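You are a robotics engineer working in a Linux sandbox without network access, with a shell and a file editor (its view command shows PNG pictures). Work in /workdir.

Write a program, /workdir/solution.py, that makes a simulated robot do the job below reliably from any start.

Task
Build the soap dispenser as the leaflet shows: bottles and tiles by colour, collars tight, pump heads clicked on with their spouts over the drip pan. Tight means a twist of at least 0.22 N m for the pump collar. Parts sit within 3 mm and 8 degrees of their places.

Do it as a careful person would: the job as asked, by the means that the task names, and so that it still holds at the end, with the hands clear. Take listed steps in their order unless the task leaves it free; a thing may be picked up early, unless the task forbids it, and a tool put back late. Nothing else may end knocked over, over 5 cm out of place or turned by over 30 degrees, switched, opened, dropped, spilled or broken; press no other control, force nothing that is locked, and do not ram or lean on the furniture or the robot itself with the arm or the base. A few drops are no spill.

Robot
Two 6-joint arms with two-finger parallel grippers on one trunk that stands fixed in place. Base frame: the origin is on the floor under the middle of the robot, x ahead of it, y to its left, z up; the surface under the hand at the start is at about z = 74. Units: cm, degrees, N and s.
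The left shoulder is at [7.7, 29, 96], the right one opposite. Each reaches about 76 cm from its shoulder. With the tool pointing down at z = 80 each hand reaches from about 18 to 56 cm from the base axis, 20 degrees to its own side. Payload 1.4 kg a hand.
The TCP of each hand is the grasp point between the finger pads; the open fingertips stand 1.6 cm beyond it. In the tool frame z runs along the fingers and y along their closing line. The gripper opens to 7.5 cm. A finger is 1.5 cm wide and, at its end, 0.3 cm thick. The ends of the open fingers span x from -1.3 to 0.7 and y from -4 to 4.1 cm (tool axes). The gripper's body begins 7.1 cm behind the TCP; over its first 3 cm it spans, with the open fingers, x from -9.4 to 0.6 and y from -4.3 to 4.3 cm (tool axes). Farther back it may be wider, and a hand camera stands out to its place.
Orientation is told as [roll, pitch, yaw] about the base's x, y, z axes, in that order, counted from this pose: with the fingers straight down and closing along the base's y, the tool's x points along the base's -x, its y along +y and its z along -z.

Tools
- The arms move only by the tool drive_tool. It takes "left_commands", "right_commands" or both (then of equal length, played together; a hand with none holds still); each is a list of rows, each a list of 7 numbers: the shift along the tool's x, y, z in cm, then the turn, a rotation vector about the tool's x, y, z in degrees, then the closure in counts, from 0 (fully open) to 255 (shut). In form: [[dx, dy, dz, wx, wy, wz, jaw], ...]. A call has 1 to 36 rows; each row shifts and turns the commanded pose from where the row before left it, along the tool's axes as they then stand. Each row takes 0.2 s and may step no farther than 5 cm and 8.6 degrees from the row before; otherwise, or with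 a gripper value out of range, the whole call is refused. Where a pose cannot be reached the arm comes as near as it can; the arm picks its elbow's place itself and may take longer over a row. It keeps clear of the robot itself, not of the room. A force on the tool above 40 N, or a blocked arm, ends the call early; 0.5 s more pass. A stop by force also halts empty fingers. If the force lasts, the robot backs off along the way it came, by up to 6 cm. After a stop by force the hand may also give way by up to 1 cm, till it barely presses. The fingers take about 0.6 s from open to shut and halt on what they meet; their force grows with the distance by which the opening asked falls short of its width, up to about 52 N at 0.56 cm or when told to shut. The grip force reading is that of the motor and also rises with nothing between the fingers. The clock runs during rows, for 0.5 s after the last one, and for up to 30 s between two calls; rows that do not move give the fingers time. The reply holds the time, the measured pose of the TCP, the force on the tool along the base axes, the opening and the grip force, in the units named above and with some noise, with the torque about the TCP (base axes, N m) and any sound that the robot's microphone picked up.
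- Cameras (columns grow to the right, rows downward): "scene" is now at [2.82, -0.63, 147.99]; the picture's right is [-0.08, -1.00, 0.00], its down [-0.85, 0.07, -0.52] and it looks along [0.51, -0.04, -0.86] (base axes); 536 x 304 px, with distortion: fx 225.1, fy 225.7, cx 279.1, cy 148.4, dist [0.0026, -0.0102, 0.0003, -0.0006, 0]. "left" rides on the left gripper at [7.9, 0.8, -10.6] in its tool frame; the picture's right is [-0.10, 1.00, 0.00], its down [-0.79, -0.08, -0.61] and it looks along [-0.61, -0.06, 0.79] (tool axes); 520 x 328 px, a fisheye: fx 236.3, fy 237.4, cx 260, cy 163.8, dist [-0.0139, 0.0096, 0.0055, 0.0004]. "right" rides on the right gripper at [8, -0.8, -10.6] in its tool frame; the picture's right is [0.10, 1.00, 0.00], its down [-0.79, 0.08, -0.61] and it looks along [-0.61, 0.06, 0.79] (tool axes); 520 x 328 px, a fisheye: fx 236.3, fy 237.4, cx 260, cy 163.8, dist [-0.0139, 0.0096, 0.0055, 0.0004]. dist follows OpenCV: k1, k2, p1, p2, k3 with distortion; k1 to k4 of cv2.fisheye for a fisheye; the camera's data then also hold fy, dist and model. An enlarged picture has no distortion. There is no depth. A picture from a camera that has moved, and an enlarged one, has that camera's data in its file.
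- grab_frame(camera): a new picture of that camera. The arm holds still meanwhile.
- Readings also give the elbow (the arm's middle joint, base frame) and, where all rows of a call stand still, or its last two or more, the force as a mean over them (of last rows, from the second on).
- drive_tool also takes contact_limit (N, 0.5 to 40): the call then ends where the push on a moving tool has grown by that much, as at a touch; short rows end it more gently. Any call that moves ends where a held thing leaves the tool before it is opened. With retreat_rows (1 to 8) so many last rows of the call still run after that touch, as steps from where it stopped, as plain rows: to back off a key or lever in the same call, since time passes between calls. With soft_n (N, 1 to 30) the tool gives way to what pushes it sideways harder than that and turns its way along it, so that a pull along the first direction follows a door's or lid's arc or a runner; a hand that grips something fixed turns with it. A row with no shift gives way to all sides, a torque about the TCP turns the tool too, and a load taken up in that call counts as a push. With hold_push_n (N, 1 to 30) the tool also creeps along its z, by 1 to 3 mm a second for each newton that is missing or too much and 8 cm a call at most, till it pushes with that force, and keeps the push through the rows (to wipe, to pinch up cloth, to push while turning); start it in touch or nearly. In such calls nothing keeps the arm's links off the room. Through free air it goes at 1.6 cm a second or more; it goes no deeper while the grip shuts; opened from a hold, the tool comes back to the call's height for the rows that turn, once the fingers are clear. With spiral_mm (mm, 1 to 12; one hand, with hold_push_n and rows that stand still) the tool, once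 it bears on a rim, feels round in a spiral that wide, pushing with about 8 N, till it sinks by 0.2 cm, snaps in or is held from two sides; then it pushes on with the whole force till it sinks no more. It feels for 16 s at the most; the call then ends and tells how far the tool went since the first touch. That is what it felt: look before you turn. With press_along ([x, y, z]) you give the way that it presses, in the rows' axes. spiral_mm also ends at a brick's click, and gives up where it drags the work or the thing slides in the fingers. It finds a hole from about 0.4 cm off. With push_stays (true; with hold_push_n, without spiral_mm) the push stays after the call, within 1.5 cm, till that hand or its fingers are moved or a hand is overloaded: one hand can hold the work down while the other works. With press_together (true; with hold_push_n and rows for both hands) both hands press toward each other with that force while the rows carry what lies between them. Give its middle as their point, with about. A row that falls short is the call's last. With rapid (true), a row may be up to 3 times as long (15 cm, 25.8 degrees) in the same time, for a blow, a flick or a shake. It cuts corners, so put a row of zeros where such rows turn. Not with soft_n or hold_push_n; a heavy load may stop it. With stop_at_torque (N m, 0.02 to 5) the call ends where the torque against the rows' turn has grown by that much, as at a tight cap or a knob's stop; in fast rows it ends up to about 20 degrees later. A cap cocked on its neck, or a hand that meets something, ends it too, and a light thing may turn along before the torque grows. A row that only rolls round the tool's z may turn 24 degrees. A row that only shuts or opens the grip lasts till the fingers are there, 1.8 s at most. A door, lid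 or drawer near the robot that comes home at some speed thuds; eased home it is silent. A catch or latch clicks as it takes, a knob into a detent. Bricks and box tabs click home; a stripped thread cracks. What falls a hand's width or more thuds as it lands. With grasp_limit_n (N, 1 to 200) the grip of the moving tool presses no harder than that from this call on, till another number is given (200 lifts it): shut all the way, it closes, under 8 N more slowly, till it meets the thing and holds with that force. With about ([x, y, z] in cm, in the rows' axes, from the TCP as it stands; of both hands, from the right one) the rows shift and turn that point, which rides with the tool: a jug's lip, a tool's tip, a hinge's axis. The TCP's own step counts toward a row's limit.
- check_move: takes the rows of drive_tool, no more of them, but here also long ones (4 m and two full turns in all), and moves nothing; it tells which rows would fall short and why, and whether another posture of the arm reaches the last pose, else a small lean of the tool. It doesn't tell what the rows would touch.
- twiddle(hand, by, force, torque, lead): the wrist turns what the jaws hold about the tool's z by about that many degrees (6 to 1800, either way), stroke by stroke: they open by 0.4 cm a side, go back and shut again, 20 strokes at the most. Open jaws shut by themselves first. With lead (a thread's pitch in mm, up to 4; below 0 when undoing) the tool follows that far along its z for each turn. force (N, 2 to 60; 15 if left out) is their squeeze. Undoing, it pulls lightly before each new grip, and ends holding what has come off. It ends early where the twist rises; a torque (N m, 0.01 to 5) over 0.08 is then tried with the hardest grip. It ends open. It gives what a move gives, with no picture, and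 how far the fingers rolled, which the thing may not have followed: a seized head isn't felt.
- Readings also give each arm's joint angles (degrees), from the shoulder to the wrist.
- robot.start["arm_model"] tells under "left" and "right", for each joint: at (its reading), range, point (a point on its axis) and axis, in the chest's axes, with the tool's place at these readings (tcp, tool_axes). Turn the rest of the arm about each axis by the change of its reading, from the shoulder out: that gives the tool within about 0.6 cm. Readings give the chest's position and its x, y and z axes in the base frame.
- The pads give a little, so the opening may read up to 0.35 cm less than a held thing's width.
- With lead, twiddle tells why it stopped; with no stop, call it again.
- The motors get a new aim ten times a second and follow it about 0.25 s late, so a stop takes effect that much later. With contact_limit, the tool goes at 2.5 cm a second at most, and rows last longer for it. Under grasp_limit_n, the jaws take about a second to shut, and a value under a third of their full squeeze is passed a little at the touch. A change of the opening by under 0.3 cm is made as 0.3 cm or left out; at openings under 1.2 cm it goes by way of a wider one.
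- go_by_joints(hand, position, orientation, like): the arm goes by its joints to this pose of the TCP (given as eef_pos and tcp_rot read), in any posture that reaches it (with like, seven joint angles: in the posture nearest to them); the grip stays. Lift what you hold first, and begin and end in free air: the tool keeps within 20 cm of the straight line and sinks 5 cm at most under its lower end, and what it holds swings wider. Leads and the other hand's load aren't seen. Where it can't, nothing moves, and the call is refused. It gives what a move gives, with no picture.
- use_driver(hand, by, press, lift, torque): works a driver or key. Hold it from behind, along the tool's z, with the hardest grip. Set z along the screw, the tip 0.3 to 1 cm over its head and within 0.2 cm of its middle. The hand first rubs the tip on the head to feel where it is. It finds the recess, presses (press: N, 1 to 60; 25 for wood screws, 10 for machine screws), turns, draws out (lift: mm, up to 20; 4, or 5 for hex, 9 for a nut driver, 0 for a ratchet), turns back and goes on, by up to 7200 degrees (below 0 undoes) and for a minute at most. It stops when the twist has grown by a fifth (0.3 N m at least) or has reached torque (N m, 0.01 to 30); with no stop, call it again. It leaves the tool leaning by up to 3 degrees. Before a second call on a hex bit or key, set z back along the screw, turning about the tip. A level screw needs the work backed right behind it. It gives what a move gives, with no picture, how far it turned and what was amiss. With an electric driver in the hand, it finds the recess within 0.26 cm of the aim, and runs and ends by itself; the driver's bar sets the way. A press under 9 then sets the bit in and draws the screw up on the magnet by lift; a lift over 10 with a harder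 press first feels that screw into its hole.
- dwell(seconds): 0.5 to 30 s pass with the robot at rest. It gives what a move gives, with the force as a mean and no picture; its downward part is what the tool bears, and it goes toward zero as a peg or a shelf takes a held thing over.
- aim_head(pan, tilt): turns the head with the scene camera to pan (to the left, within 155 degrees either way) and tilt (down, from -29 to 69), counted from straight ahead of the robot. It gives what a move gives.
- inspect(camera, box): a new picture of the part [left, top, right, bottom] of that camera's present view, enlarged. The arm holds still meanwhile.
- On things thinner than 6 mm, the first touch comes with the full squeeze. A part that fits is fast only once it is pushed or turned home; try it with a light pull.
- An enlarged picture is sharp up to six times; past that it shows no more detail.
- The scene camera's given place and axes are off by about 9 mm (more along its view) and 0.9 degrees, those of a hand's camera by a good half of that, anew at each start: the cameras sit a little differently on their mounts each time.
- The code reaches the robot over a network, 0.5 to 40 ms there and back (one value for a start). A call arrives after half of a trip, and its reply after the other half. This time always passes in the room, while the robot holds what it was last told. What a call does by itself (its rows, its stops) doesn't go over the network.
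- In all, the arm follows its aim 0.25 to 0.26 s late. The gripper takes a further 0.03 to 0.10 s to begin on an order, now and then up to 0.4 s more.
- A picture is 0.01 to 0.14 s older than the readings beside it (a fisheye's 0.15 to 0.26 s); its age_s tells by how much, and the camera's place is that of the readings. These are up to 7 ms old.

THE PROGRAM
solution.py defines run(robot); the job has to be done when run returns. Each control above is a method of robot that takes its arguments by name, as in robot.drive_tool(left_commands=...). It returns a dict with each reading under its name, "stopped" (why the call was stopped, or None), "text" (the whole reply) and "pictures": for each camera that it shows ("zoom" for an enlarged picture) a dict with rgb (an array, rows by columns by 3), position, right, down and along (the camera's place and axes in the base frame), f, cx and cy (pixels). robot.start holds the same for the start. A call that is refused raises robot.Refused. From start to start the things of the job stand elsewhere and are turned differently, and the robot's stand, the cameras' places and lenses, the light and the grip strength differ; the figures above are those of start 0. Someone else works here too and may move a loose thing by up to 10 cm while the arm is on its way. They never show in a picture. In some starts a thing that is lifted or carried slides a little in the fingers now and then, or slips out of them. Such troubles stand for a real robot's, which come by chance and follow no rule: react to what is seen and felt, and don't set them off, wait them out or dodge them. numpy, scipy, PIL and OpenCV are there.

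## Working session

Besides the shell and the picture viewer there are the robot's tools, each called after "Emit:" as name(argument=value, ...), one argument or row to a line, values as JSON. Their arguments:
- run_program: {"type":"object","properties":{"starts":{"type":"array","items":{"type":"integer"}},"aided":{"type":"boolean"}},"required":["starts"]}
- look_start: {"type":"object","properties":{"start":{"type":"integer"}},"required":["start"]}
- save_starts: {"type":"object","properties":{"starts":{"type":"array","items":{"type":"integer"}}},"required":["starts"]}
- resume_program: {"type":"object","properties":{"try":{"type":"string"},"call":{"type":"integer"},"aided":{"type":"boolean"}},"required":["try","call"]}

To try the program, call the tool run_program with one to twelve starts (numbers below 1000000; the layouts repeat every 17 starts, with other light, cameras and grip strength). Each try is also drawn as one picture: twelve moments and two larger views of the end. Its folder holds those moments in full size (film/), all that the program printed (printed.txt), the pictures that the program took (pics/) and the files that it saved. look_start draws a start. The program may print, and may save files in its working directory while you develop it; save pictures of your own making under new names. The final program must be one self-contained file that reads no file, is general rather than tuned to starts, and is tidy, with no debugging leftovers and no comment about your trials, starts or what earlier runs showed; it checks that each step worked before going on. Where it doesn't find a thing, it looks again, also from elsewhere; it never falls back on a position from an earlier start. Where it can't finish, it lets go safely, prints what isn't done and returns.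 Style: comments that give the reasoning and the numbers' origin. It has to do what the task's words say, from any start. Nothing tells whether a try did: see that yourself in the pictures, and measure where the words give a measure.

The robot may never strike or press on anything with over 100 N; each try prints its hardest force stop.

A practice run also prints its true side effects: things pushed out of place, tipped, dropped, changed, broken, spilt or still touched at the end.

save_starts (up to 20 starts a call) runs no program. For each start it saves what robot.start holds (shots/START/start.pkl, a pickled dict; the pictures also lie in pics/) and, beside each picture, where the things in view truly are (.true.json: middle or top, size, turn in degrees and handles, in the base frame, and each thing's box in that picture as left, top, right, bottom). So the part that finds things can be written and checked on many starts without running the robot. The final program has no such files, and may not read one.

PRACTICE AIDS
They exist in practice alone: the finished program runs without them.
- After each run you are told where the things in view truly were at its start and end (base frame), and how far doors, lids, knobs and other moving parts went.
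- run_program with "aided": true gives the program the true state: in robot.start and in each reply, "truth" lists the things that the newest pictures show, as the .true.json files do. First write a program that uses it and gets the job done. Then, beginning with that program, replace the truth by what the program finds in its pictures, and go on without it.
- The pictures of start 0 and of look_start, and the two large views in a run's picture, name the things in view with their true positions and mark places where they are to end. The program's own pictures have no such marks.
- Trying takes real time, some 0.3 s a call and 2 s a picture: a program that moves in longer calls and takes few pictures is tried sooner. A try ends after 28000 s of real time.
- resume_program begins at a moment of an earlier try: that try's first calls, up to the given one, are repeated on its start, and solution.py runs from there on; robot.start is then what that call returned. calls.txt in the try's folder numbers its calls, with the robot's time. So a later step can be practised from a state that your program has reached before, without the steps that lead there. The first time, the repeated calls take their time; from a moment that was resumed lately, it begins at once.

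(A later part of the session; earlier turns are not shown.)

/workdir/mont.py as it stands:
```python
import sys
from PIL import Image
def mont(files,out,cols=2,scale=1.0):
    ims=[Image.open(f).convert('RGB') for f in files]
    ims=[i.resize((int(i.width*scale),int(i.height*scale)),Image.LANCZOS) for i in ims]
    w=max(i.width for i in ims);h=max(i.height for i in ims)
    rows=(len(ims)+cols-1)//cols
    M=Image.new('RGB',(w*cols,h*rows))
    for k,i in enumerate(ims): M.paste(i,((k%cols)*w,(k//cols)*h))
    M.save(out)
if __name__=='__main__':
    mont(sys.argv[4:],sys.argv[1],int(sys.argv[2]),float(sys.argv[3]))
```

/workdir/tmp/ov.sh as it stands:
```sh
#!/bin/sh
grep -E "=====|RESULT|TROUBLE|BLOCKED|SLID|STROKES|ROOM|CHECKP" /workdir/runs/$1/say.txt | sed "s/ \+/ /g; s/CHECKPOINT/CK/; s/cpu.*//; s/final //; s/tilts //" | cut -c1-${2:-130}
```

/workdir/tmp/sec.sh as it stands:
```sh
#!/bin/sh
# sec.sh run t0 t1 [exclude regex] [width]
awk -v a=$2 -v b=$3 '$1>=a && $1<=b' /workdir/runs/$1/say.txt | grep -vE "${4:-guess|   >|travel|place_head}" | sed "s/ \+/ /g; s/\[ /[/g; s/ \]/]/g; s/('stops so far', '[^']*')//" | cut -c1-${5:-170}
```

```bash
cd /workdir && tmp/sec.sh 024_start25 124 212 'guess|place_head|locate' 190
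```

```text
124 > l 6 [48.9 -9.14 82.66] lag [0.05 0.12 -0.26] [0.06 -0.18 0.16] F [0.27 -0.48 -2.26] M [-0.03 -0.05 0.07] w 5.22 0.1 
124 fit pink tile [0.01 0.05 0.04 -0.1 -0.1 0.15] [0.04 0.01 0.02 0.5 0.79 0.92] sup 0.92 score 0.61 126 [f050]
124 fit pink tile [0.02 0.05 0.04 -0.08 -0.36 0.2] [0.06 0.01 0.03 0.78 1.3 1.45] sup 0.92 score 0.61 126 [f051]
124 RESULT pink tile True [0.02 0.05 0.04 -0.1 -0.1 0.15] 
124 TRUTH [('pink name tile', [48.7, -10.0, 78.0], -90.0, 0), ('green name tile', [48.7, -3.5, 78.0], -89.0, 0)] 
124 CHECKPOINT 95 orange tile cpu 125.21 
124 ===== orange tile right final True tilts 35.0 35.0 cost 6.25 [49.32 -15.87 76.45] 
124 travel left [27. 47. 101.] rise 2 lack 0.1 
133 > l 31 [27.02 46.95 101.13] lag [0.05 0.04 0.11] [0.15 0.23 -0.02] F [2.68 1.9 1.71] M [0.03 0.03 0.06] w 5.22 0.0 
133 travel right [42.82 16.06 81.92] rise 2 lack 0.1 
139 > r 30 [42.87 16.11 83.86] lag [0.06 0.05 0.76] [0.56 -0.29 0.09] F [-0.9 -1.1 2.4] M [-0.04 0. -0.01] w 6.03 0.1 
140 > r 3 [42.9 16.15 82.57] lag [0.05 0.05 0.4] [0.21 -0.1 -0.03] F [-0.36 0.13 1.67] M [-0.03 0. 0.02] w 6.03 0.0 
140 fit orange tile [0.02 -0.35 -0.11 -0.08 -0.24 -0.05] [0.03 0.01 0.02 0.24 0.37 0.5] sup 1.0 score 0.89 167 [f053]
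140 fit orange tile [0.02 -0.35 -0.11 -0.09 -0.24 -0.05] [0.03 0.01 0.02 0.25 0.37 0.51] sup 1.0 score 0.89 167 [f054]
140 pick miss [0.21 0.7 4.43] 0.56 
143 > r 7 [42.77 15.61 77.73] lag [-0.02 0.02 0.08] [0.3 -0.1 -0.16] F [-0.02 1.34 -0.02] M [0.01 -0.01 -0.02] w 6.03 0.1 
143 fit orange tile [-0.15 0.09 -0.13 -0.04 -0.1 -0.37] [0.06 0.01 0.02 0.14 0.17 0.85] sup 0.73 score 0.39 88 [f056]
143 fit orange tile [-0.07 0.09 0.01 0.06 -0. -0.16] [0.06 0.01 0.02 0.3 0.32 1.23] sup 0.3 score 0.4 89 [f057]
143 pick miss [0.25 0.01 0.23] 0.41 
145 > r 6 [42.89 16.06 77.78] lag [0.29 0.37 0.21] [0.63 -0.57 -0.3] F [1.13 1.7 1.18] M [0.09 -0.04 -0.02] w 6.03 0.2 
145 fit orange tile [0.01 0.03 0.02 -0.03 -0.01 1.59] [0.06 0.01 0.02 0.14 0.15 0.9] sup 0.74 score 0.4 91 [f059]
145 fit orange tile [0.03 0.02 0.01 0.05 -0.01 2.6] [0.06 0.01 0.02 0.3 0.32 1.31] sup 0.74 score 0.43 90 [f060]
145 pick miss [0.26 0.31 0.08] 2.09 
147 > r 6 [42.92 16.08 78.02] lag [0.31 0.27 0.34] [0.71 -0.9 -0.32] F [-1.33 -1.74 1.33] M [0.05 -0.01 -0.03] w 6.03 0.5 
147 fit orange tile [0.01 0.03 0. 0. -0. 0.49] [0.06 0.01 0.02 0.13 0.15 0.84] sup 0.79 score 0.46 95 [f062]
147 fit orange tile [0.01 0.03 0. 0.09 -0.01 0.95] [0.06 0.01 0.02 0.29 0.32 1.25] sup 0.78 score 0.47 95 [f063]
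147 pick miss [0.23 0.18 0.26] 1.2 
149 > r 6 [42.81 16.11 77.9] lag [0.17 0.3 0.33] [0.73 -0.86 -0.28] F [-1.02 -0.73 2.39] M [0.03 -0.09 -0.04] w 6.03 0.1 
149 fit orange tile [-0.02 0.07 0. -0.06 -0.02 1.81] [0.06 0.01 0.02 0.13 0.14 0.97] sup 0.76 score 0.44 89 [f065]
149 fit orange tile [-0.02 0.07 0. -0.06 -0. 2.97] [0.07 0.01 0.02 0.28 0.32 1.26] sup 0.77 score 0.48 92 [f066]
149 pick miss [0.17 0.3 0.33] 2.31 
151 > r 6 [42.92 16.2 78.] lag [0.33 0.32 0.36] [0.45 -0.63 -0.36] F [-3.59 -5.03 2.33] M [0.05 -0.07 -0.01] w 6.03 0.3 
151 TROUBLE orange tile the hand does not settle at the orange tile 
152 > l 3 [27.02 46.95 101.13] lag [0.06 0.03 0.11] [0.15 0.23 -0.02] F [2.1 1.51 1.34] M [0.03 0.03 -0.01] w 5.22 0.1 
153 > r 2 [42.99 16.15 77.91] lag [0.34 0.29 0.21] [0.59 -0.41 -0.26] F [1.36 2.68 1.08] M [-0.03 -0.03 -0.01] w 7.03 0.4 
155 > r 6 [42.67 15.75 81.62] lag [0.04 -0.07 -0.04] [-0.12 0.18 -0.09] F [-0.54 -0.76 -1.59] M [0.04 -0.04 -0.01] w 7.03 0.1 
155 CHECKPOINT 116 orange tile cpu 127.75 
155 ===== orange tile left final True tilts 48.37 48.0 cost 10.56 [49.32 -15.87 76.45] 
155 travel right [27. -47. 101.] rise 2 lack 0.1 
162 > r 30 [27.12 -47.01 102.25] lag [0.21 -0.12 0.16] [-0.33 0.53 -0.11] F [3.5 -3.2 2.9] M [0.01 0.05 -0.04] w 7.03 0.1 
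163 > r 3 [27.12 -47.13 101.15] lag [0.17 -0.07 0.14] [0.02 0. 0.25] F [2.88 -1.83 1.61] M [-0.01 0.01 -0.01] w 7.03 0.0 
163 travel left [42.55 15.9 81.6] rise 2 lack 0.1 
168 > l 22 [42.65 15.79 81.69] lag [0.1 -0.11 0.1] [-0.12 -0.01 0.08] F [0.57 -0.35 1.59] M [0.01 0.01 0.] w 6.03 0.1 
168 fit orange tile [-0.14 0.05 -0.01 0.11 -0.01 -3.69] [0.07 0.01 0.02 0.3 0.32 1.2] sup 0.76 score 0.43 93 [f068]
168 fit orange tile [-0.14 0.04 -0.01 0.05 -0.02 -4.08] [0.07 0.01 0.02 0.31 0.32 1.24] sup 0.76 score 0.44 94 [f069]
168 pick miss [0.41 -0.33 3.95] 3.67 
171 > l 7 [42.32 16.1 77.48] lag [0.06 -0. -0.02] [0.12 0.24 0.2] F [-2.55 0.93 1.68] M [-0.02 -0.01 0.01] w 6.03 0.2 
171 fit orange tile [0.03 0.01 -0.07 -0.01 -0.02 0.01] [0.07 0.01 0.01 0.13 0.2 1.4] sup 0.51 score 0.43 83 [f071]
171 fit orange tile [0.04 0.01 -0.07 -0.04 -0.03 -0.07] [0.08 0.01 0.01 0.27 0.35 3.53] sup 0.49 score 0.43 82 [f072]
171 pick miss [-0.08 0.1 -0.01] 0.55 
173 > l 2 [42.48 16.03 77.56] lag [0.06 0.02 -0.04] [-0.01 0.13 0.15] F [-0.17 -0.45 0.38] M [0.04 -0.01 0.02] w 4.3 30.3 {'grasp_limit_n': 30} 
174 > l 6 [42.4 16.09 80.96] lag [-0. 0.04 -0.12] [0.12 0.24 0.22] F [-0.2 0.24 -3.05] M [-0.03 -0.04 0.] w 4.3 30.3 
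174 travel left [48.72 -15.87 82.16] rise 8 lack 0.1 
179 > l 20 [48.64 -15.85 81.96] lag [-0.1 -0.05 -0.27] [0.16 0.42 -0.2] F [4.74 -8.14 -1.79] M [-0.01 0.03 0.02] w 4.3 30.4 
179 fit orange tile [-0.07 -0. -0.01 -0.08 0.01 0.19] [0.03 0.01 0.04 0.83 0.59 0.7] sup 0.26 score 0.26 71 [f074]
179 fit orange tile [0.05 0.02 -0.35 1.12 -17.43 0.99] [0.02 0.02 0.06 1.26 0.78 0.54] sup 0.77 score 0.53 160 [f075]
179 SLID [0.05 0.02 -0.35 1.12 -17.43 0.99] 
179 TROUBLE orange tile a pose is out of reach 
179 travel left [42.76 15.95 80.38] rise 8 lack 0.1 
185 > l 20 [42.82 16.01 80.58] lag [-0.03 0.12 0.09] [0.06 -0.19 0.25] F [-0.21 -0.49 1.58] M [0.02 -0.01 0.02] w 4.3 30.9 
185 fit orange tile [0.03 -0. -0.01 -0.06 -0.12 -0.1] [0.02 0.01 0.04 0.55 0.39 0.47] sup 0.69 score 0.57 152 [f077]
185 fit orange tile [0.05 -0. -0.05 -0.43 -0.55 -0.4] [0.03 0.02 0.05 1.04 0.59 0.76] sup 0.66 score 0.59 149 [f078]
187 > l 6 [42.65 15.96 78.79] lag [-0.11 -0.03 0.01] [-0.17 -0.16 0.14] F [-0.36 -0.72 2.45] M [0. 0.03 0.03] w 4.3 30.6 
187 fit orange tile [0.02 -0. -0. 0.03 -0.17 0.04] [0.02 0.01 0.04 0.56 0.44 0.5] sup 0.57 score 0.51 135 [f080]
187 fit orange tile [0.05 0. -0.06 0.4 -1.75 0.24] [0.03 0.02 0.06 1.04 0.65 0.78] sup 0.7 score 0.5 156 [f081]
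187 align [-0.12 -0.07 -0.02 -0.28 -0.14 -0.12] 
189 > l 6 [42.71 15.91 78.8] lag [-0.06 -0.06 0.02] [-0.14 0.04 0.1] F [-0.41 -0.26 2.24] M [-0.01 0.04 0.03] w 4.3 30.4 
189 fit orange tile [0.02 0. -0.01 -0.03 -0.06 -0.07] [0.02 0.01 0.04 0.56 0.44 0.5] sup 0.59 score 0.49 139 [f083]
189 fit orange tile [0.06 0. -0.11 -0.39 -2.5 -0.5] [0.03 0.02 0.05 1.08 0.58 0.76] sup 0.67 score 0.52 152 [f084]
189 align [-0.08 -0.06 0.01 -0.15 0.17 0.17] 
189 TRUTH [('orange name tile', [41.9, 15.3, 77.7], -88.0, 1), ('green name tile', [48.7, -3.5, 78.0], -89.0, 0)] 
190 > l 2 [42.69 15.92 78.36] lag [-0.1 -0.11 0.05] [-0.15 0.02 -0.] F [0.1 -0.3 1.8] M [0.02 0.01 -0.01] w 4.3 30.2 
191 > l 2 [42.67 15.94 78.17] lag [-0.08 -0.07 0.31] [-0.07 -0.11 -0.05] F [-0.2 -0.8 7.6] M [-0.07 0.17 -0.07] w 4.3 30.6 
191 felt [-0.12 -0.01 0.79 -0.1 0.11 0.07] 
191 BLOCKED 0 
191 TRUTH [('orange name tile', [41.9, 15.3, 77.1], -88.0, 1), ('green name tile', [48.7, -3.5, 78.0], -89.0, 0)] 
192 > l 2 [42.65 15.96 78.09] lag [-0.11 -0.07 0.23] [-0.08 -0.01 -0.15] F [-0.62 -0.31 3.74] M [0.04 0.05 0.02] w 5.2 0.1 
194 > l 6 [42.67 16.03 81.91] lag [-0.07 -0.09 0.04] [-0.04 0.07 -0.15] F [0.26 -0.42 -2.45] M [0. -0.01 -0.04] w 5.2 0.1 
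194 fit orange tile [-0.15 -0.02 0.15 -0.27 0.04 0.68] [0.04 0.01 0.03 0.42 0.95 0.79] sup 0.44 score 0.4 85 [f086]
194 fit orange tile [-0.16 -0.02 0.77 -0.22 -1.51 1.21] [0.03 0.01 0.02 0.33 0.46 0.5] sup 0.99 score 0.85 176 [f087]
194 RESULT orange tile True [-0.12 -0.03 0.77 -0.22 -1.51 1.21] 
194 TRUTH [('orange name tile', [41.8, 15.3, 77.1], -88.0, 0), ('green refill bottle', [49.4, 20.4, 80.2], -103.0, 0)] 
196 > l 6 [42.63 15.97 85.75] lag [-0.11 -0.14 -0.09] [-0.02 0.1 -0.15] F [0.41 0.19 -2.64] M [-0.03 -0.04 -0.01] w 5.2 0.1 
197 > r 3 [27.12 -47.13 101.15] lag [0.17 -0.07 0.13] [0.03 0.01 0.25] F [1.81 -1.42 1.55] M [0.02 0.01 -0.01] w 7.03 0.1 
197 CHECKPOINT 149 orange tile cpu 131.82 
197 ===== orange tile right final True tilts 49.91 48.0 cost 12.16 [49.32 -15.87 76.45] 
197 travel left [27. 47. 101.] rise 0 lack 0.1 
202 > l 16 [26.76 47.02 100.88] lag [-0.1 0.05 -0.17] [-0.05 0.26 0.13] F [-0.28 -0.59 -1.77] M [0.03 0.01 0.04] w 5.2 0.1 
202 travel right [42.25 15.96 82.27] rise 2 lack 0.1 
209 > r 32 [42.24 15.93 82.46] lag [-0.04 -0.03 0.15] [0.04 -0.05 0.31] F [0.09 -0.15 1.76] M [-0.03 -0.02 -0.05] w 6.03 0.0 
209 fit orange tile [0.15 0.12 0.13 0.11 0.27 -0.42] [0.03 0.01 0.01 0.23 0.29 0.83] sup 0.86 score 0.72 165 [f089]
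209 fit orange tile [0.15 0.12 0.13 0.11 0.27 -0.43] [0.03 0.01 0.01 0.23 0.29 0.84] sup 0.86 score 0.72 165 [f090]
209 pick miss [0.03 -0.13 3.84] 0.89 
211 > r 6 [42.44 16.23 78.57] lag [0.06 0.13 0.12] [0.28 -0.4 -0.04] F [-1.43 -1.76 1.63] M [0.04 -0.06 -0.02] w 6.03 0.0 
211 fit orange tile [0. -0. 0. 0. 0. -0.] [0.18 0.13 0.09 0.15 0.19 1.52] sup 0.0 score 0.0 0 [f092]
211 fit orange tile [0.02 -0.09 0. 0. 0. -0.02] [0.51 0.14 0.06 0.32 0.34 5.] sup 0.0 score 0.0 0 [f093]
211 TROUBLE orange tile the orange tile is not where it was 
212 > l 3 [26.76 47.02 100.88] lag [-0.1 0.05 -0.17] [-0.04 0.25 0.13] F [0.31 -0.08 -1.36] M [0.02 -0.02 0.03] w 5.2 0.1 
```

```bash
cd /workdir/runs/024_start25 && python3 ../../mont.py ../../tmp/m.jpg 2 0.75 f053.jpg f056.jpg f066.jpg f071.jpg f075.jpg f089.jpg; ls f09* ; cd /workdir;  tmp/sec.sh 024_start25 212 260 'place_head|locate' 150
```

```text
f090.jpg
f090.pkl
f091.jpg
f091.pkl
f092.jpg
f092.pkl
f093.jpg
f093.pkl
f094.jpg
f094.pkl
f095.jpg
f095.pkl
f096.jpg
f096.pkl
f097.jpg
f097.pkl
f098.jpg
f098.pkl
f099.jpg
f099.pkl
212 > l 3 [26.76 47.02 100.88] lag [-0.1 0.05 -0.17] [-0.04 0.25 0.13] F [0.31 -0.08 -1.36] M [0.02 -0.02 0.03] w 5.2 0.1 
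213 > r 2 [42.45 16.23 78.62] lag [0.06 0.01 0.12] [-0.17 -0.04 -0.18] F [-2.59 -3.84 1.7] M [-0.01 -0.03 0.01] w 7.03 0.1 
215 > r 6 [42.42 16.15 82.34] lag [0.08 -0.04 -0.19] [-0.31 0.08 -0.1] F [0.95 2.06 -2.22] M [0.01 -0.03 -0.02] w 7.03 0.0 
215 CHECKPOINT 159 orange tile cpu 133.19 
215 travel right [27. -47. 101.] rise 2 lack 0.1 
222 > r 32 [27.13 -46.82 101.15] lag [0.19 0.08 0.09] [-0.21 0.03 -0.07] F [2.92 -2.39 1.68] M [-0.04 0. 0.] w 7.03 0.1 
222 guess 0.92 [39.19 15.87 75.15] 3.63 [0.01 0. 0. -0. 0. 0.01] 0.69 0.45 18 
222 guess 0.91 [39.19 15.87 75.15] 3.33 [-0. 0.01 -0. -0. 0. 0.17] 0.69 0.44 18 
222 guess 0.9 [39.19 15.87 75.15] 3.56 [0. 0. -0. -0. -0. 0.55] 0.77 0.5 20 
222 guess 0.83 [62.9 -29.09 74.] 60.0 [0. 0. 0. 0. 0. 0.] 0.0 0.0 0 
222 guess 0.82 [62.9 -29.09 74.] 60.0 [0. 0. 0. 0. 0. 0.] 0.0 0.0 0 
222 guess 0.81 [56.68 -30.77 74.9] 59.56 [-0.02 -0. -0. 0. -0. 0.22] 0.4 0.19 4 
222 guess 0.78 [22.33 -6.69 74.] -0.13 [-0.02 0. -0. -0. -0.01 -0.] 0.38 0.39 9 
222 FOUND orange tile [42.15 16.05 75.15] 3.57 90.0 
222 travel left [40.67 15.96 85.15] rise 0 lack 0.1 
256 > l 16 [40.52 15.73 85.31] lag [-0.14 -0.24 0.17] [-0.08 -0.1 -0.16] F [-2.33 0.91 1.17] M [-0.01 0.01 -0.01] w 5.2 0.0 
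256 fit orange tile [0.3 -0.29 -0.17 -0.07 0.13 0.48] [0.02 0.01 0.05 0.31 0.31 0.25] sup 0.8 score 0.54 111 [f097]
256 fit orange tile [0.3 -0.29 -0.17 -0.07 0.13 0.49] [0.02 0.01 0.05 0.31 0.31 0.25] sup 0.8 score 0.55 111 [f098]
256 TROUBLE orange tile no hand can take it there 
258 > l 6 [40.76 15.7 89.1] lag [-0.06 -0.16 0.06] [-0.13 -0.12 -0.06] F [-1.83 0.27 -1.98] M [0. -0.01 -0.01] w 5.2 0.1 
259 > r 3 [27.1 -46.8 101.13] lag [0.14 0.07 0.07] [-0.2 0.04 0.03] F [2.69 -1.82 1.43] M [0.01 0.01 -0.03] w 7.03 0.1 
259 CHECKPOINT 172 orange tile cpu 198.28 
259 travel left [35.2 15.67 84.98] rise 0 lack 0.1 
```

View /workdir/tmp/m.jpg

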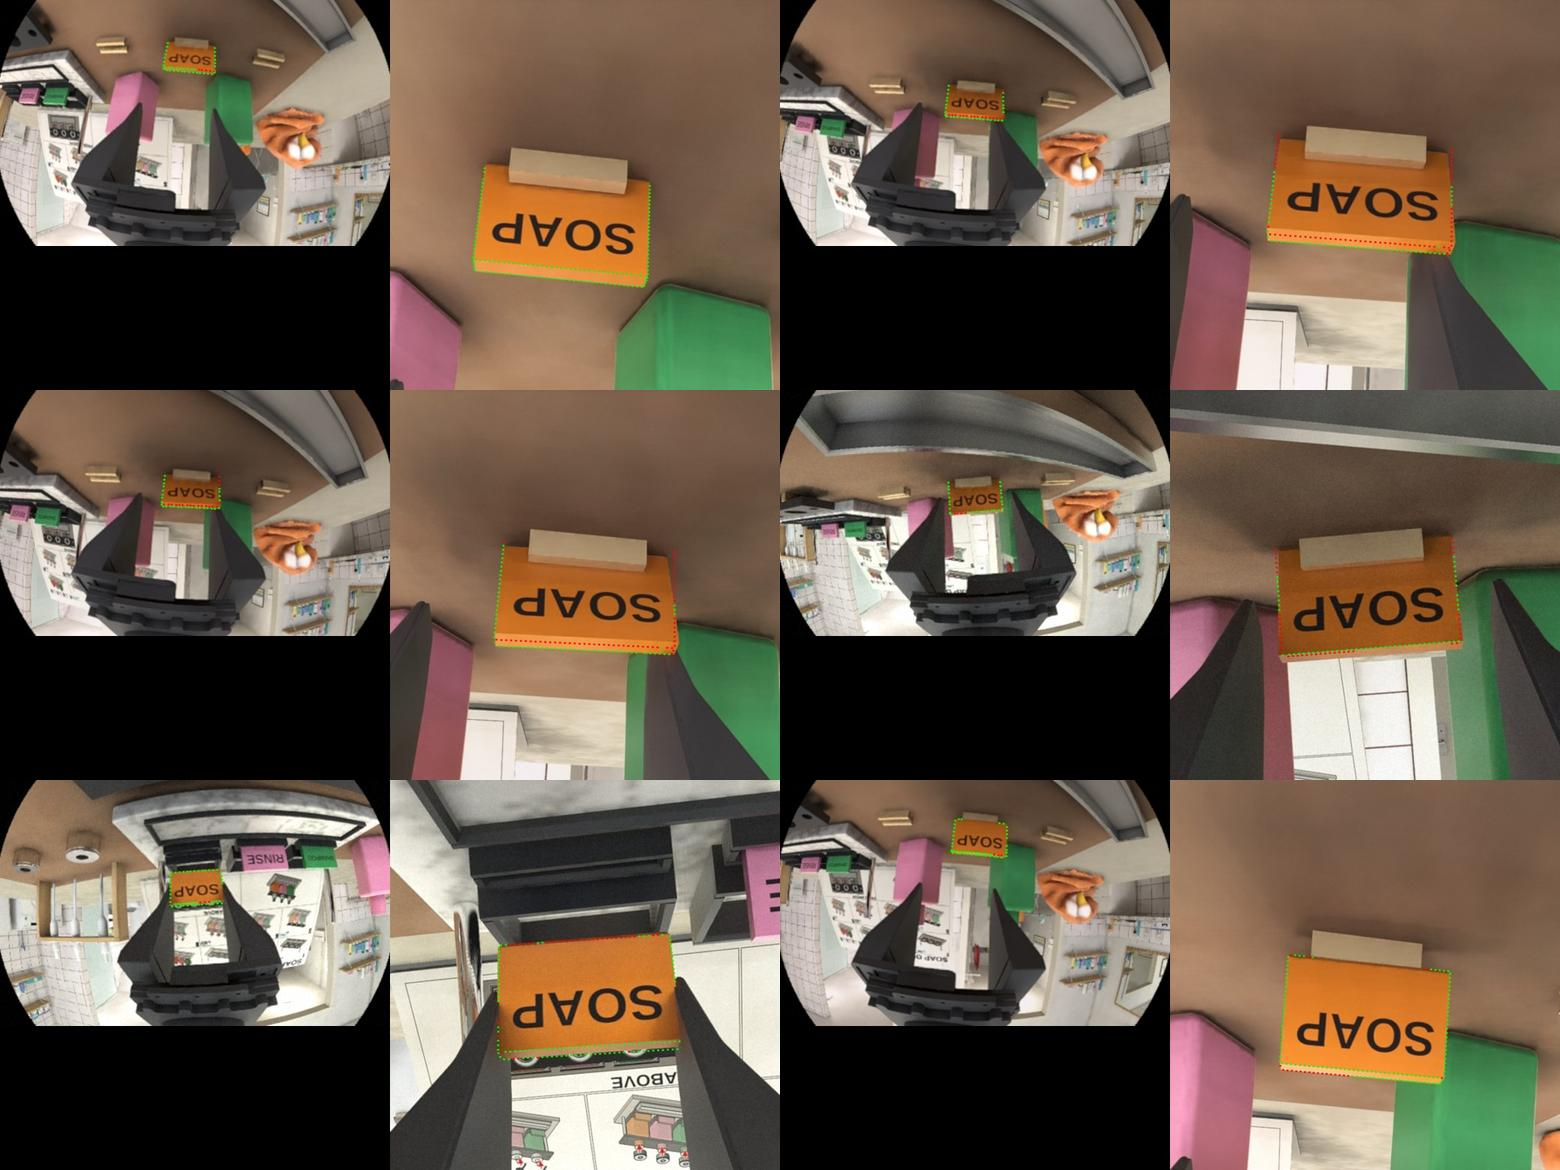

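```bash
cd /workdir && grep -H "SLID" runs/0*/say.txt | sed 's/ \+/ /g; s/runs.//; s/.say.txt//' | cut -c1-90 | tail -22; grep -c BLOCKED runs/024*/say.txt | tr '\n' ' '; tmp/ov.sh 024_start28 | grep -v CK | head -32
```

```text
021_start14:813 SLID [-0.03 0.01 0.03 0.68 5.26 -0.37] 
021_start14:998 SLID [-0.07 -0.01 0.05 -0.07 2.54 -0.61] 
021_start3:218 SLID [-0.1 0. -0.06 -0.5 0.44 0.34] 
021_start3:330 SLID [-0.21 -0. -0.03 -0.3 2.05 0.37] 
021_start3:442 SLID [-0.28 -0.01 -0.11 0.97 -0.24 1.01] 
021_start3:636 SLID [-0.11 -0.02 0.03 -0.76 3.18 -0.55] 
021_start3:1014 SLID [-0.12 0. -0.34 0.35 0.01 0.66] 
021_start3:1173 SLID [ 0.16 0.01 -0.27 0.75 -2.24 1.43] 
021_start8:110 SLID [ 0.12 0.01 -0.12 0.15 -8.43 0.23] 
021_start8:206 SLID [ 0.06 -0.01 0.07 -0.06 0.33 -0.04] 
021_start8:554 SLID [-0.1 0.01 0.02 -0.4 4.18 0.71] 
022_start16:144 SLID [-0.06 0. -0.21 0.21 -1.29 0.05] 
022_start16:328 SLID [-0.21 -0.01 -0.19 -0.35 0.18 -0.53] 
024_start24:171 SLID [-0.02 -0. 0.05 -0.07 4.41 -0.05] 
024_start24:719 SLID [-0.12 0.01 0.08 -0.28 -0.3 -0.29] 
024_start25:179 SLID [ 0.05 0.02 -0.35 1.12 -17.43 0.99] 
024_start27:1212 SLID [ 0.15 0.01 -0.19 0.84 0.33 0.16] 
024_start28:206 SLID [ 0.76 -0.04 0.38 -0.05 -1.5 -0.19] 
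024_start28:208 SLID [ 0.65 -0. 0.34 -0.01 -2.8 -0.06] 
024_start28:247 SLID [ 0.13 0.03 -0.23 -0.04 5.6 -0. ] 
024_start28:250 SLID [ 0.24 -0.04 0.29 0.15 5.23 0.3 ] 
024_start33:1214 SLID [ 0.12 -0.01 0.01 -0.53 0.5 -1.26] 
runs/024_start17/say.txt:0 runs/024_start18/say.txt:1 runs/024_start24/say.txt:2 runs/024_start25/say.txt:1 runs/024_start27/say.txt:2 runs/024_start28/say.txt:1 runs/024_start29/say.txt:0 runs/024_start33/say.txt:1 73 ===== green tile left True 28.0 28.0 cost 9.05 [39.11 -3.27 76.45] 
99 RESULT green tile True [ 0.02 -0.01 0.03 -0.13 -0.05 0.26] 
99 ===== pink tile left True 10.0 10.0 cost 12.91 [39.09 -9.87 76.45] 
129 RESULT pink tile True [-0.03 0. 0.03 -0.09 0.29 1.1 ] 
129 ===== orange tile right True 10.01 10.0 cost 12.41 [ 39.07 -16.47 76.45] 
167 RESULT orange tile True [-0.01 0.02 0.06 -0.06 -0.13 0.04] 
167 ===== drip pan left True 33.24 28.0 cost 13.64 [35.79 -9.86 76.45] 
179 TROUBLE drip pan a pose is out of reach 
184 ===== drip pan left True 15.13 10.0 cost 14.08 [35.79 -9.86 76.45] 
206 SLID [ 0.76 -0.04 0.38 -0.05 -1.5 -0.19] 
208 SLID [ 0.65 -0. 0.34 -0.01 -2.8 -0.06] 
215 RESULT drip pan True [-0.01 0.46 0.21 -6.7 0.75 -0.27] 
215 TROUBLE drip pan it does not sit right 
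219 ===== drip pan right True 3.37 10.0 cost 8.3 [35.79 -9.86 76.45] 
247 SLID [ 0.13 0.03 -0.23 -0.04 5.6 -0. ] 
250 SLID [ 0.24 -0.04 0.29 0.15 5.23 0.3 ] 
257 RESULT drip pan True [-0.17 0.24 1.69 -0.26 2.43 0.1 ] 
257 TROUBLE drip pan it does not sit right 
260 ===== drip pan left True 42.32 42.0 cost 10.86 [35.79 -9.86 76.45] 
276 TROUBLE drip pan the drip pan is not where it was 
318 TROUBLE drip pan the drip pan is not where it was 
377 TROUBLE drip pan the drip pan is not where it was 
417 TROUBLE drip pan the drip pan is not where it was 
```

```bash
cd /workdir && tmp/sec.sh 024_start28 167 216 'guess|place_head|locate|TRUTH' 175 | sed 's/\] \[[0-9. ]*\] sup/] sup/'; grep "FOUND drip" runs/024_start28/say.txt
```

```text
167 > r 6 [38.97 -16.71 83.37] lag [-0. 0.01 -0.11] [-0.15 0.21 0.16] F [0.33 0.4 -2.33] M [0.02 -0.01 -0.01] w 1.31 0.0 
167 fit orange tile [-0.02 0.02 0.06 -0.06 -0.13 0.04] sup 0.86 score 0.66 87 [f076]
167 fit orange tile [-0.01 -0.07 0.17 -0.63 -0.09 0.08] sup 0.87 score 0.68 89 [f077]
167 RESULT orange tile True [-0.01 0.02 0.06 -0.06 -0.13 0.04] 
167 CHECKPOINT 129 drip pan cpu 146.96 
167 ===== drip pan left final True tilts 33.24 28.0 cost 13.64 [35.79 -9.86 76.45] 
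167 travel right [27. -47. 101.] rise 2 lack 0.1 
173 > r 23 [26.83 -47.02 100.82] lag [0.02 -0. -0.18] [0.26 0.07 0.36] F [2.34 -1.67 2.06] M [0.02 0.02 0.03] w 1.31 0.0 
173 travel left [23.59 17.32 81.2] rise 0 lack 0.1 
179 > l 24 [23.61 17.33 81.09] lag [0.03 0.01 -0.11] [-0.03 -0.05 0.3] F [-0.53 0.02 0.46] M [0.03 -0.04 -0.01] w 4.83 0.1 
179 fit drip pan [0.11 0.17 0.04 0.11 -0.05 -0.76] sup 0.57 score 0.46 99 [f079]
179 fit drip pan [1.56 1.67 0.02 0.13 -0.08 -0.72] sup 0.65 score 0.48 110 [f080]
179 pick miss [-1.57 -1.6 3.83] 0.96 
179 TROUBLE drip pan a pose is out of reach 
180 > l 2 [23.53 17.32 81.11] lag [0.03 -0.08 -0.] [-0.03 -0.05 0.] F [-1.5 0.68 -0.11] M [0.04 0.02 0.03] w 5.83 0.0 
182 > l 6 [23.52 17.31 85.11] lag [-0.02 -0.05 -0.08] [0.05 0.22 -0.11] F [0.28 0.13 -2.35] M [-0.02 -0.02 0.01] w 5.83 0.1 
183 > r 2 [26.87 -47.04 100.88] lag [0.05 0.01 -0.13] [0.36 0.07 -0.13] F [-1.1 1.33 -1.16] M [0.01 -0.03 0.] w 2.32 0.0 
184 > r 3 [26.87 -47.04 100.88] lag [0.08 0.02 -0.13] [0.33 0.04 -0.03] F [-0.6 0.56 -0.99] M [-0.01 -0.02 0.01] w 2.32 0.0 
184 CHECKPOINT 137 drip pan cpu 147.9 
184 ===== drip pan left final True tilts 15.13 10.0 cost 14.08 [35.79 -9.86 76.45] 
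184 travel left [28.51 22.38 80.87] rise 2 lack 0.1 
187 > l 9 [28.48 22.33 80.89] lag [-0.05 -0.08 0.01] [-0.31 0.04 0.03] F [-0.22 -0.2 1.39] M [-0.01 0.01 -0.01] w 4.83 0.0 
187 fit drip pan [-0.07 -0.1 0.04 0.01 0.03 0.31] sup 0.54 score 0.37 114 [f082]
187 fit drip pan [-0.07 -0.11 0.04 0.01 0.03 0.32] sup 0.55 score 0.37 115 [f083]
187 pick miss [0.01 0.05 3.93] 0.36 
189 > l 7 [28.48 22.29 76.92] lag [0.03 0. -0.01] [0.17 0. 0.26] F [0.02 -0.43 2.06] M [0.04 0.01 -0.01] w 4.83 0.1 
189 fit drip pan [0.44 -0.2 0.04 0.26 -0.08 0.09] sup 0.43 score 0.19 86 [f086]
189 fit drip pan [0.44 -0.22 0. 0.15 -0.14 0.19] sup 0.46 score 0.28 91 [f087]
189 pick miss [-0.55 -0.6 -0.23] 0.93 
191 > l 6 [28.84 22.24 76.88] lag [0.08 0.07 -0.05] [0.35 0.16 0.21] F [-0.74 -0.85 1.65] M [0.05 0.03 0.02] w 4.83 0.0 
191 fit drip pan [0.01 0.03 -0. -0.01 0.01 0.13] sup 0.45 score 0.27 83 [f089]
191 fit drip pan [0.02 0.04 0. 0. 0.01 0.13] sup 0.45 score 0.27 85 [f090]
191 pick miss [0.04 0.04 -0.04] 0.33 
193 > l 2 [28.97 22.15 76.88] lag [0.07 0.02 -0.1] [0.22 0.01 0.06] F [-0.04 -0.18 -0.07] M [0.01 0.03 0.] w 3.14 28.4 {'grasp_limit_n': 30} 
195 > l 6 [29.04 22.39 80.43] lag [0.08 -0.01 -0.11] [0.12 -0.03 0.02] F [1.22 0. -3.4] M [0.04 -0.05 0.] w 3.14 28.6 
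195 travel left [35.81 -4.68 81.11] rise 5 lack 0.1 
199 > l 16 [36.54 -4.31 81.59] lag [0.1 -0.24 0.26] [-0.79 -0.35 -0.19] F [-0.07 -0.17 2.22] M [-0.06 -0.01 0.] w 3.14 28.5 
199 fit drip pan [0.09 0.02 0.1 0.11 -0.18 0.86] sup 0.55 score 0.24 94 [f092]
199 fit drip pan [0.02 -0. 0.26 0.22 -1.47 1.1] sup 0.58 score 0.31 96 [f093]
201 > l 6 [35.85 -4.85 79.73] lag [0.05 -0.18 0.15] [0.02 -0.34 0.43] F [-2.34 2.08 1.97] M [-0.02 -0.02 0.08] w 3.14 28.4 
201 fit drip pan [-0.01 0.03 0.05 0.04 0.48 0.35] sup 0.63 score 0.33 105 [f095]
201 fit drip pan [0.26 -0.02 1.38 0.02 -7.34 0.25] sup 0.66 score 0.38 110 [f096]
201 align [0.23 -0.16 0.11 0.76 -0.37 0.91] 
204 > l 6 [35.76 -4.54 79.66] lag [-0.05 0.09 0.1] [0.43 -0.33 0.13] F [-1.89 2.14 1.36] M [0.06 -0.01 0.04] w 3.14 28.1 
204 fit drip pan [-0.05 -0.04 -0.02 -0.04 0.65 -0.31] sup 0.67 score 0.36 119 [f098]
204 fit drip pan [0.43 0.09 1.38 0.02 -4.32 0.45] sup 0.76 score 0.5 130 [f099]
204 align [-0.02 0.14 0.07 0.65 -0.2 0.73] 
206 > l 6 [35.83 -4.52 79.55] lag [0. 0.12 0.06] [0.4 -0.05 0.14] F [-2.98 3.29 0.66] M [-0.01 -0.01 0.03] w 3.14 28.0 
206 fit drip pan [-0.11 -0.06 -0.03 -0.05 0.61 -0.4] sup 0.61 score 0.29 115 [f101]
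206 fit drip pan [0.76 -0.04 0.38 -0.05 -1.5 -0.19] sup 0.8 score 0.5 151 [f102]
206 SLID [0.76 -0.04 0.38 -0.05 -1.5 -0.19] 
206 align [-0.02 0.85 -0.34 -1.69 0.03 0.03] 
208 > l 6 [35.75 -5.28 79.99] lag [-0.06 0.13 0.02] [0.15 -0.2 0.03] F [-0.22 0. 1.17] M [0.08 0.02 0.05] w 3.14 27.9 
208 fit drip pan [-0. -0.03 -0.01 0.04 0.07 -0.17] sup 0.49 score 0.27 95 [f104]
208 fit drip pan [0.65 -0. 0.34 -0.01 -2.8 -0.06] sup 0.72 score 0.51 140 [f105]
208 SLID [0.65 -0. 0.34 -0.01 -2.8 -0.06] 
208 align [-0.01 0.64 -0.18 -2.75 -0.14 0.17] 
210 > l 2 [35.92 -5.42 79.54] lag [0.04 -0.08 -0.02] [-0.18 -0.02 0.09] F [-5.7 6.7 1.3] M [-0.09 -0.08 -0.03] w 3.14 28.0 
211 > l 2 [35.95 -5.41 79.26] lag [0.06 -0.04 0.12] [-0.3 -0.14 0.11] F [0. 0.2 1.7] M [-0.04 -0.03 0.] w 3.14 27.9 
212 > l 2 [35.92 -5.37 78.99] lag [0.04 -0.01 0.12] [-0.33 -0.15 0.11] F [-0.8 0.8 2.2] M [-0.1 -0.04 -0.01] w 3.14 27.5 
212 felt [0.09 0.51 -0.39 -3.18 -0.13 0.25] 
213 > l 2 [35.9 -5.36 78.84] lag [-0.02 -0.03 -0.03] [-0.33 -0.15 0.01] F [1.09 -1.37 1.13] M [0.03 -0.02 0.01] w 4.05 0.1 
215 > l 6 [35.93 -5.4 82.7] lag [0.08 -0.01 -0.18] [-0.24 -0.15 0.11] F [-0.17 -0.01 -2.08] M [-0.03 -0.03 -0.01] w 4.05 0.0 
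215 fit drip pan [0.01 0.07 0.09 -0.47 0.14 0.13] sup 0.64 score 0.49 127 [f107]
215 fit drip pan [0. 0.54 0.2 -6.7 0.75 -0.27] sup 0.81 score 0.64 157 [f108]
215 RESULT drip pan True [-0.01 0.46 0.21 -6.7 0.75 -0.27] 
215 TROUBLE drip pan it does not sit right 
216 > l 2 [35.9 -5.34 82.7] lag [0.09 -0.03 -0.17] [-0.34 -0.16 0.01] F [-1.27 1.14 -1.27] M [-0.02 -0.05 -0.01] w 5.04 0.1 
7 FOUND drip pan [23.26 16.9  75.03] -43.91 5.42 
286 FOUND drip pan [17.47 41.72 74.  ] -0.16 0.0 
344 FOUND drip pan [15.29  4.34 74.  ] -0.24 0.0 
384 FOUND drip pan [17.47 41.69 74.  ] -0.16 0.01 
```

```bash
cd /workdir/runs/024_start28 && python3 ../../mont.py ../../tmp/m.jpg 2 0.75 f079.jpg f080.jpg f087.jpg f102.jpg f105.jpg f108.jpg
```

```text
(no output)
```

View /workdir/tmp/m.jpg

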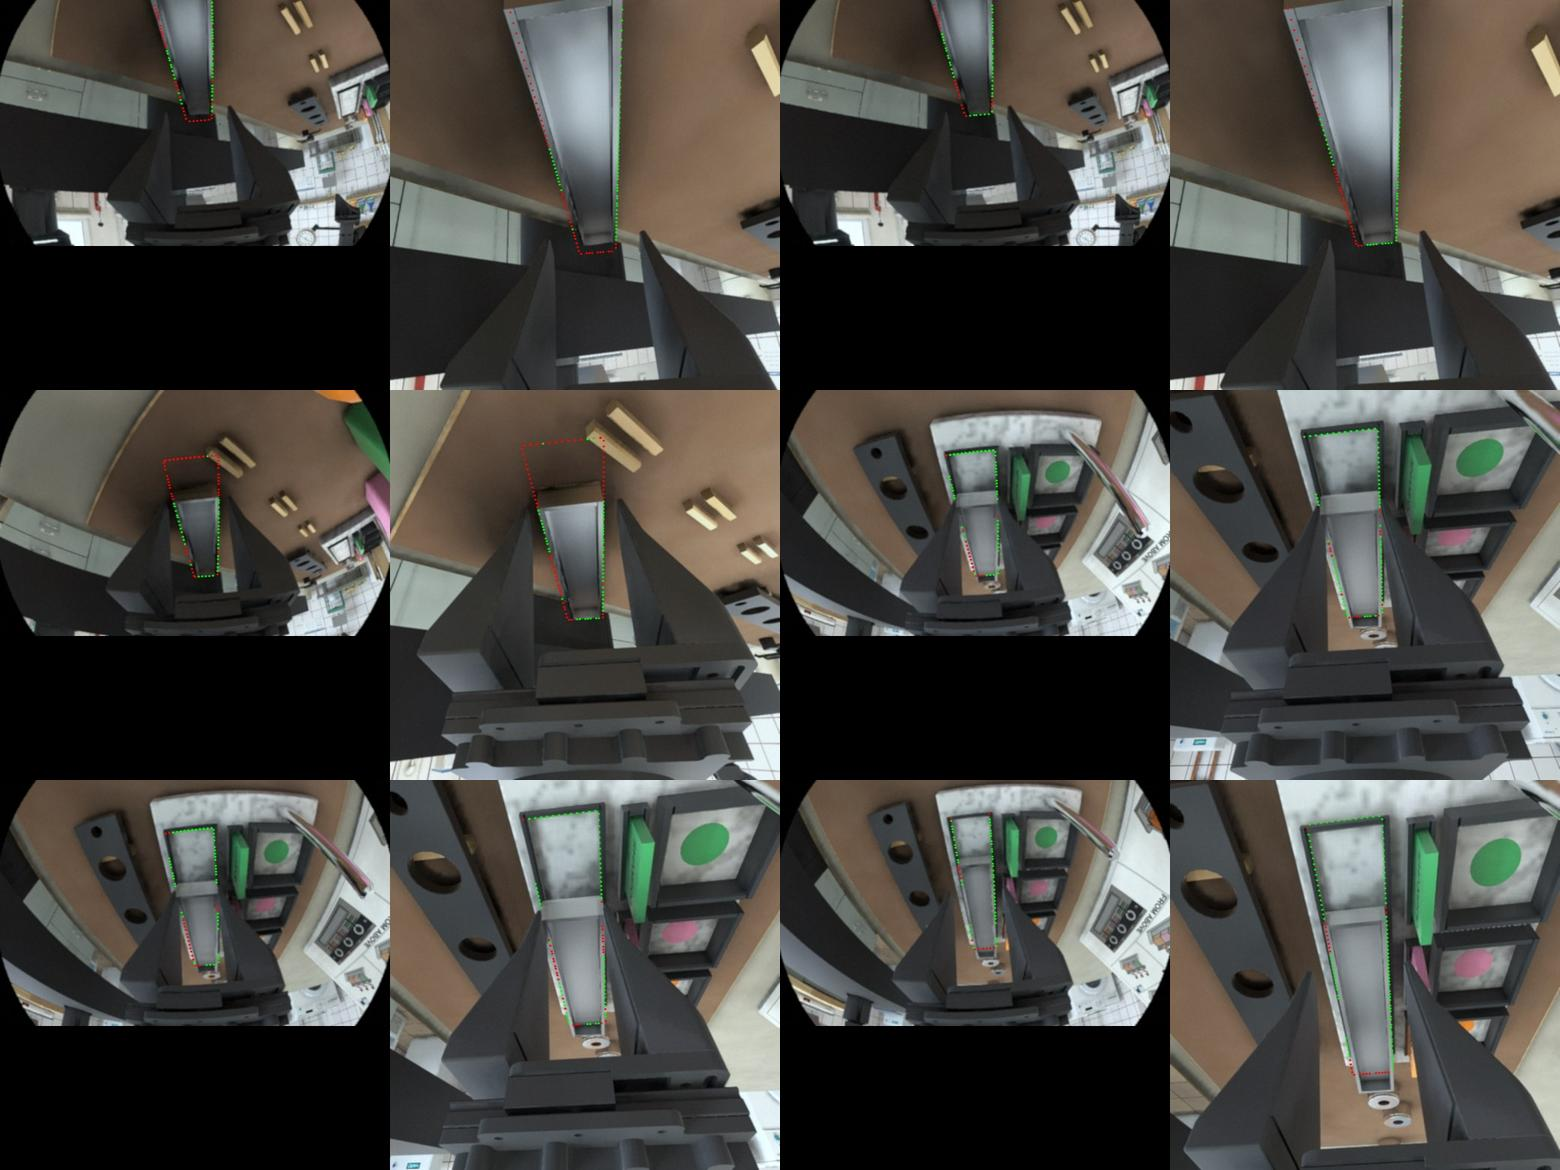

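```bash
cd /workdir && for r in 18 24 27 33; do echo "== $r"; grep -B7 -A0 -E "TROUBLE" runs/024_start$r/say.txt | grep -vE "locate|   >" | sed 's/ \+/ /g; s/\[ /[/g; s/\] \[[0-9. ]*\] sup/] sup/' | cut -c1-150; awk '$1>100' runs/024_start$r/say.txt | grep FOUND | sed 's/ \+/ /g'; done
```

```text
== 18
1036 CHECKPOINT 689 green pump head cpu 231.71 
1036 ===== green pump head right final True tilts 35.0 35.0 cost 7.04 [51.6 1.81 89.1 ] 
1036 travel right [31.96 -39. 80.82] rise 2 lack 0.1 
1047 fit pump head [0.1 0.11 -0. -0. 0. -0.31] sup 0.05 score 0.04 9 [f317]
1047 fit pump head [0.04 0.11 -0. 0. 0. -0.92] sup 0.06 score 0.04 10 [f318]
1047 TROUBLE green pump head the pump head is not where it was 
1055 FOUND pump head [ 31.82 -33.98 74.9 ] -92.06 0.0 
== 24
885 CHECKPOINT 627 orange collar cpu 206.66 
885 ===== orange collar right final True tilts 28.01 28.0 cost 5.64 [57.39 -10.35 86.25] 
885 travel right [50.67 -29.74 80.97] rise 5 lack 0.1 
892 fit collar [-0.12 -0.04 -0. 0. -0. -0. ] sup 0.0 score 0.0 0 [f309]
892 fit collar [-0.28 -0.52 -0. 0. -0. 0. ] sup 0.0 score 0.01 6 [f310]
892 TROUBLE orange collar the collar is not where it was 
899 FOUND collar [ 46.57 -33.21 74.9 ] 0.1 0.01 
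== 27
436 fit pump insert [0.04 -0.09 0.1 0.2 0.1 -0.05] sup 0.89 score 0.56 93 [f206]
436 fit pump insert [-0.07 -0.26 0.27 -0.52 0.29 -0.64] sup 0.94 score 0.64 98 [f207]
436 RESULT pump insert True [-0.06 -0.23 0.27 -0.52 0.29 -0.64] 
436 TRUTH [('black yoke', [42.4, -10.0, 84.9], -90.0, 0), ('pump insert', [42.5, -10.2, 83.7], -91.0, 0)] 
436 TROUBLE pink pump insert it does not sit right 
--
1111 fit pump head [-0.05 -0.11 -0.03 0.05 -0.01 0.47] sup 0.83 score 0.5 103 [f332]
1111 fit pump head [-0.05 -0.11 -0.03 0.04 -0.01 0.47] sup 0.83 score 0.5 102 [f333]
1111 pick miss [0.24 -0.06 4.23] 0.68 
1113 fit pump head [0. -0. 0. 0. 0. 0.] sup 0.0 score 0.0 0 [f335]
1113 fit pump head [-0. 0.16 -0. -0. -0. -0.23] sup 0.0 score 0.0 0 [f336]
1113 TROUBLE pink pump head the pump head is not where it was 
1120 FOUND pump head [ 25.9 -34.02 74.9 ] -47.93 0.0 
== 33
1262 fit pump head [-0.04 0.02 -0.02 -0. -0.01 -0.6 ] sup 0.71 score 0.26 84 [f382]
1262 fit pump head [-0.04 0.02 -0.01 -0. -0.04 -0.62] sup 0.71 score 0.26 89 [f383]
1262 pick miss [0.13 -0.05 -0.02] 0.63 
1266 TROUBLE orange pump head a pose is out of reach 
```

```bash
cd /workdir && tmp/sec.sh 024_start33 1255 1290 'guess|place_head|locate|fit' 150 | head -24;  tmp/sec.sh 024_start27 424 470 'guess|place_head|locate|fit|   >' 150 | head -24; cd runs;  python3 ../mont.py ../tmp/m.jpg 2 0.6 024_start27/f207.jpg 024_start27/f333.jpg 024_start27/f336.jpg 024_start25/f093.jpg
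```

```text
1256 > l 23 [26.9 47.11 100.98] lag [-0.13 -0.01 -0.08] [0.23 0.47 -0.12] F [3.26 1.93 1.87] M [0.04 0.02 0.01] w 3.07 0.2 
1256 travel right [38. -27.84 80.95] rise 0 lack 0.1 
1260 > r 13 [37.99 -27.89 80.97] lag [-0.01 -0.03 0.02] [0.26 -0.13 0.52] F [-0.37 -0.33 1.52] M [-0.02 0.02 0.01] w 3.97 0.1 
1260 pick miss [-0.04 0.09 3.95] 0.94 
1262 > r 7 [38.08 -27.87 76.93] lag [0.07 -0.02 -0.01] [-0.34 -0.06 -0.07] F [-0.62 0.18 0.7] M [-0.01 0.02 0.] w 3.97 0.0 
1262 pick miss [0.13 -0.05 -0.02] 0.63 
1264 > r 2 [38.1 -27.88 76.88] lag [0.07 -0.05 -0.] [0.07 -0.1 -0.17] F [0.07 0.47 0.11] M [-0.01 0. -0.02] w 2.17 50.2 {'grasp_limit_n': 45} 
1266 > r 6 [38.08 -27.94 80.37] lag [0.04 -0.07 -0.06] [0.1 0.06 -0.27] F [0.21 0.27 -1.93] M [-0.01 -0.04 -0.03] w 2.17 50.4 
1266 TROUBLE orange pump head a pose is out of reach 
1267 > l 3 [26.95 47.15 101.06] lag [-0.07 0.04 -0.01] [0.34 0.37 -0.12] F [-1.55 -1.3 -1.93] M [0.04 -0.01 0.04] w 3.07 0.1 
1267 travel right [38.1 -27.85 79.88] rise 0 lack 0.28 
1268 > r 5 [38.1 -27.87 79.95] lag [0.07 -0.02 0.14] [-0.14 0.03 0.25] F [0.17 0.01 1.98] M [0.04 -0.01 -0.01] w 2.17 50.1 
1270 > r 6 [38.16 -27.93 78.35] lag [0.11 -0.09 0.06] [-0.05 -0.22 -0.08] F [-0.71 0.41 1.63] M [-0.03 0.02 -0.04] w 2.17 49.8 
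1270 align [0.03 -0.09 0.02 -0.05 -0.04 -0.01] 
1272 > r 6 [38.04 -27.83 78.39] lag [0.09 -0.01 0.15] [-0.15 -0.01 -0.01] F [-1. 0.35 1.37] M [0. 0.03 -0.01] w 2.17 50.6 
1272 align [0.09 -0.01 0.13 -0.15 -0.07 -0.03] 
1272 TRUTH [('pump head', [55.5, 4.9, 90.1], -90.0, 3), ('pump head', [55.5, 11.6, 90.2], -91.0, 1)] 
1274 > r 2 [38.22 -27.85 78.03] lag [0.09 -0.02 0.18] [-0.15 -0.01 -0.01] F [0.6 0.5 1.3] M [-0.03 0.05 -0.05] w 2.17 50.4 
1275 > r 2 [38.17 -27.85 77.51] lag [0.05 0.05 0.11] [-0.15 -0.01 0.09] F [-1.3 0.7 0.6] M [-0.03 -0.02 -0.01] w 2.17 49.8 
1276 > r 2 [38.16 -27.86 77.05] lag [0.04 0.01 0.1] [-0.15 -0.01 -0.01] F [-0.1 -0.2 1.4] M [-0.02 0.04 -0.04] w 2.17 50.2 
1276 > r 2 [38.13 -27.86 76.87] lag [0.01 -0.01 0.36] [-0.12 0.09 -0.01] F [0.3 -0.9 7.3] M [0.03 -0.09 -0.04] w 2.17 50.0 
1276 felt [0.06 -0.03 -0.03 -0.14 -0.05 -0.02] 
1278 > r 2 [38.13 -27.86 76.88] lag [0.03 0.02 0.43] [-0.12 0.09 -0.01] F [0.16 -0.01 0.12] M [-0.01 -0.01 0.01] w 3.16 0.1 
1280 > r 6 [38.15 -27.89 80.44] lag [0.05 -0.01 -0.08] [-0.12 0.08 -0.01] F [0.11 0.43 -2.09] M [0. -0.03 0.] w 3.16 0.0 
433 felt [-0.12 -0.29 -0.11 0.07 0.01 -0.15] 
436 RESULT pump insert True [-0.06 -0.23 0.27 -0.52 0.29 -0.64] 
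436 TRUTH [('black yoke', [42.4, -10.0, 84.9], -90.0, 0), ('pump insert', [42.5, -10.2, 83.7], -91.0, 0)] 
436 TROUBLE pink pump insert it does not sit right 
441 CHECKPOINT 358 pink pump insert cpu 185.09 
441 ===== pink pump insert right final True tilts 19.72 20.0 cost 5.54 [43.95 -10.22 87.05] 
441 travel right [43.66 -10.43 93.48] rise 0 lack 0.1 
446 pick miss [0.09 -0.26 4.08] 0.76 
448 pick miss [-0.05 0.15 0.1] 0.22 
454 travel right [43.66 -10.14 101.16] rise 0 lack 0.22 
458 align [-0.13 0.1 -0.16 -0.01 -0.25 0.05] 
461 align [-0.12 -0.08 -0.05 -0.12 0.19 -0.03] 
463 align [-0.1 -0.1 -0.08 -0.17 -0.06 -0.02] 
463 TRUTH [('pump insert', [42.4, -10.1, 93.8], -105.0, 1), ('pump insert', [42.6, -3.5, 83.7], -91.0, 0)] 
```

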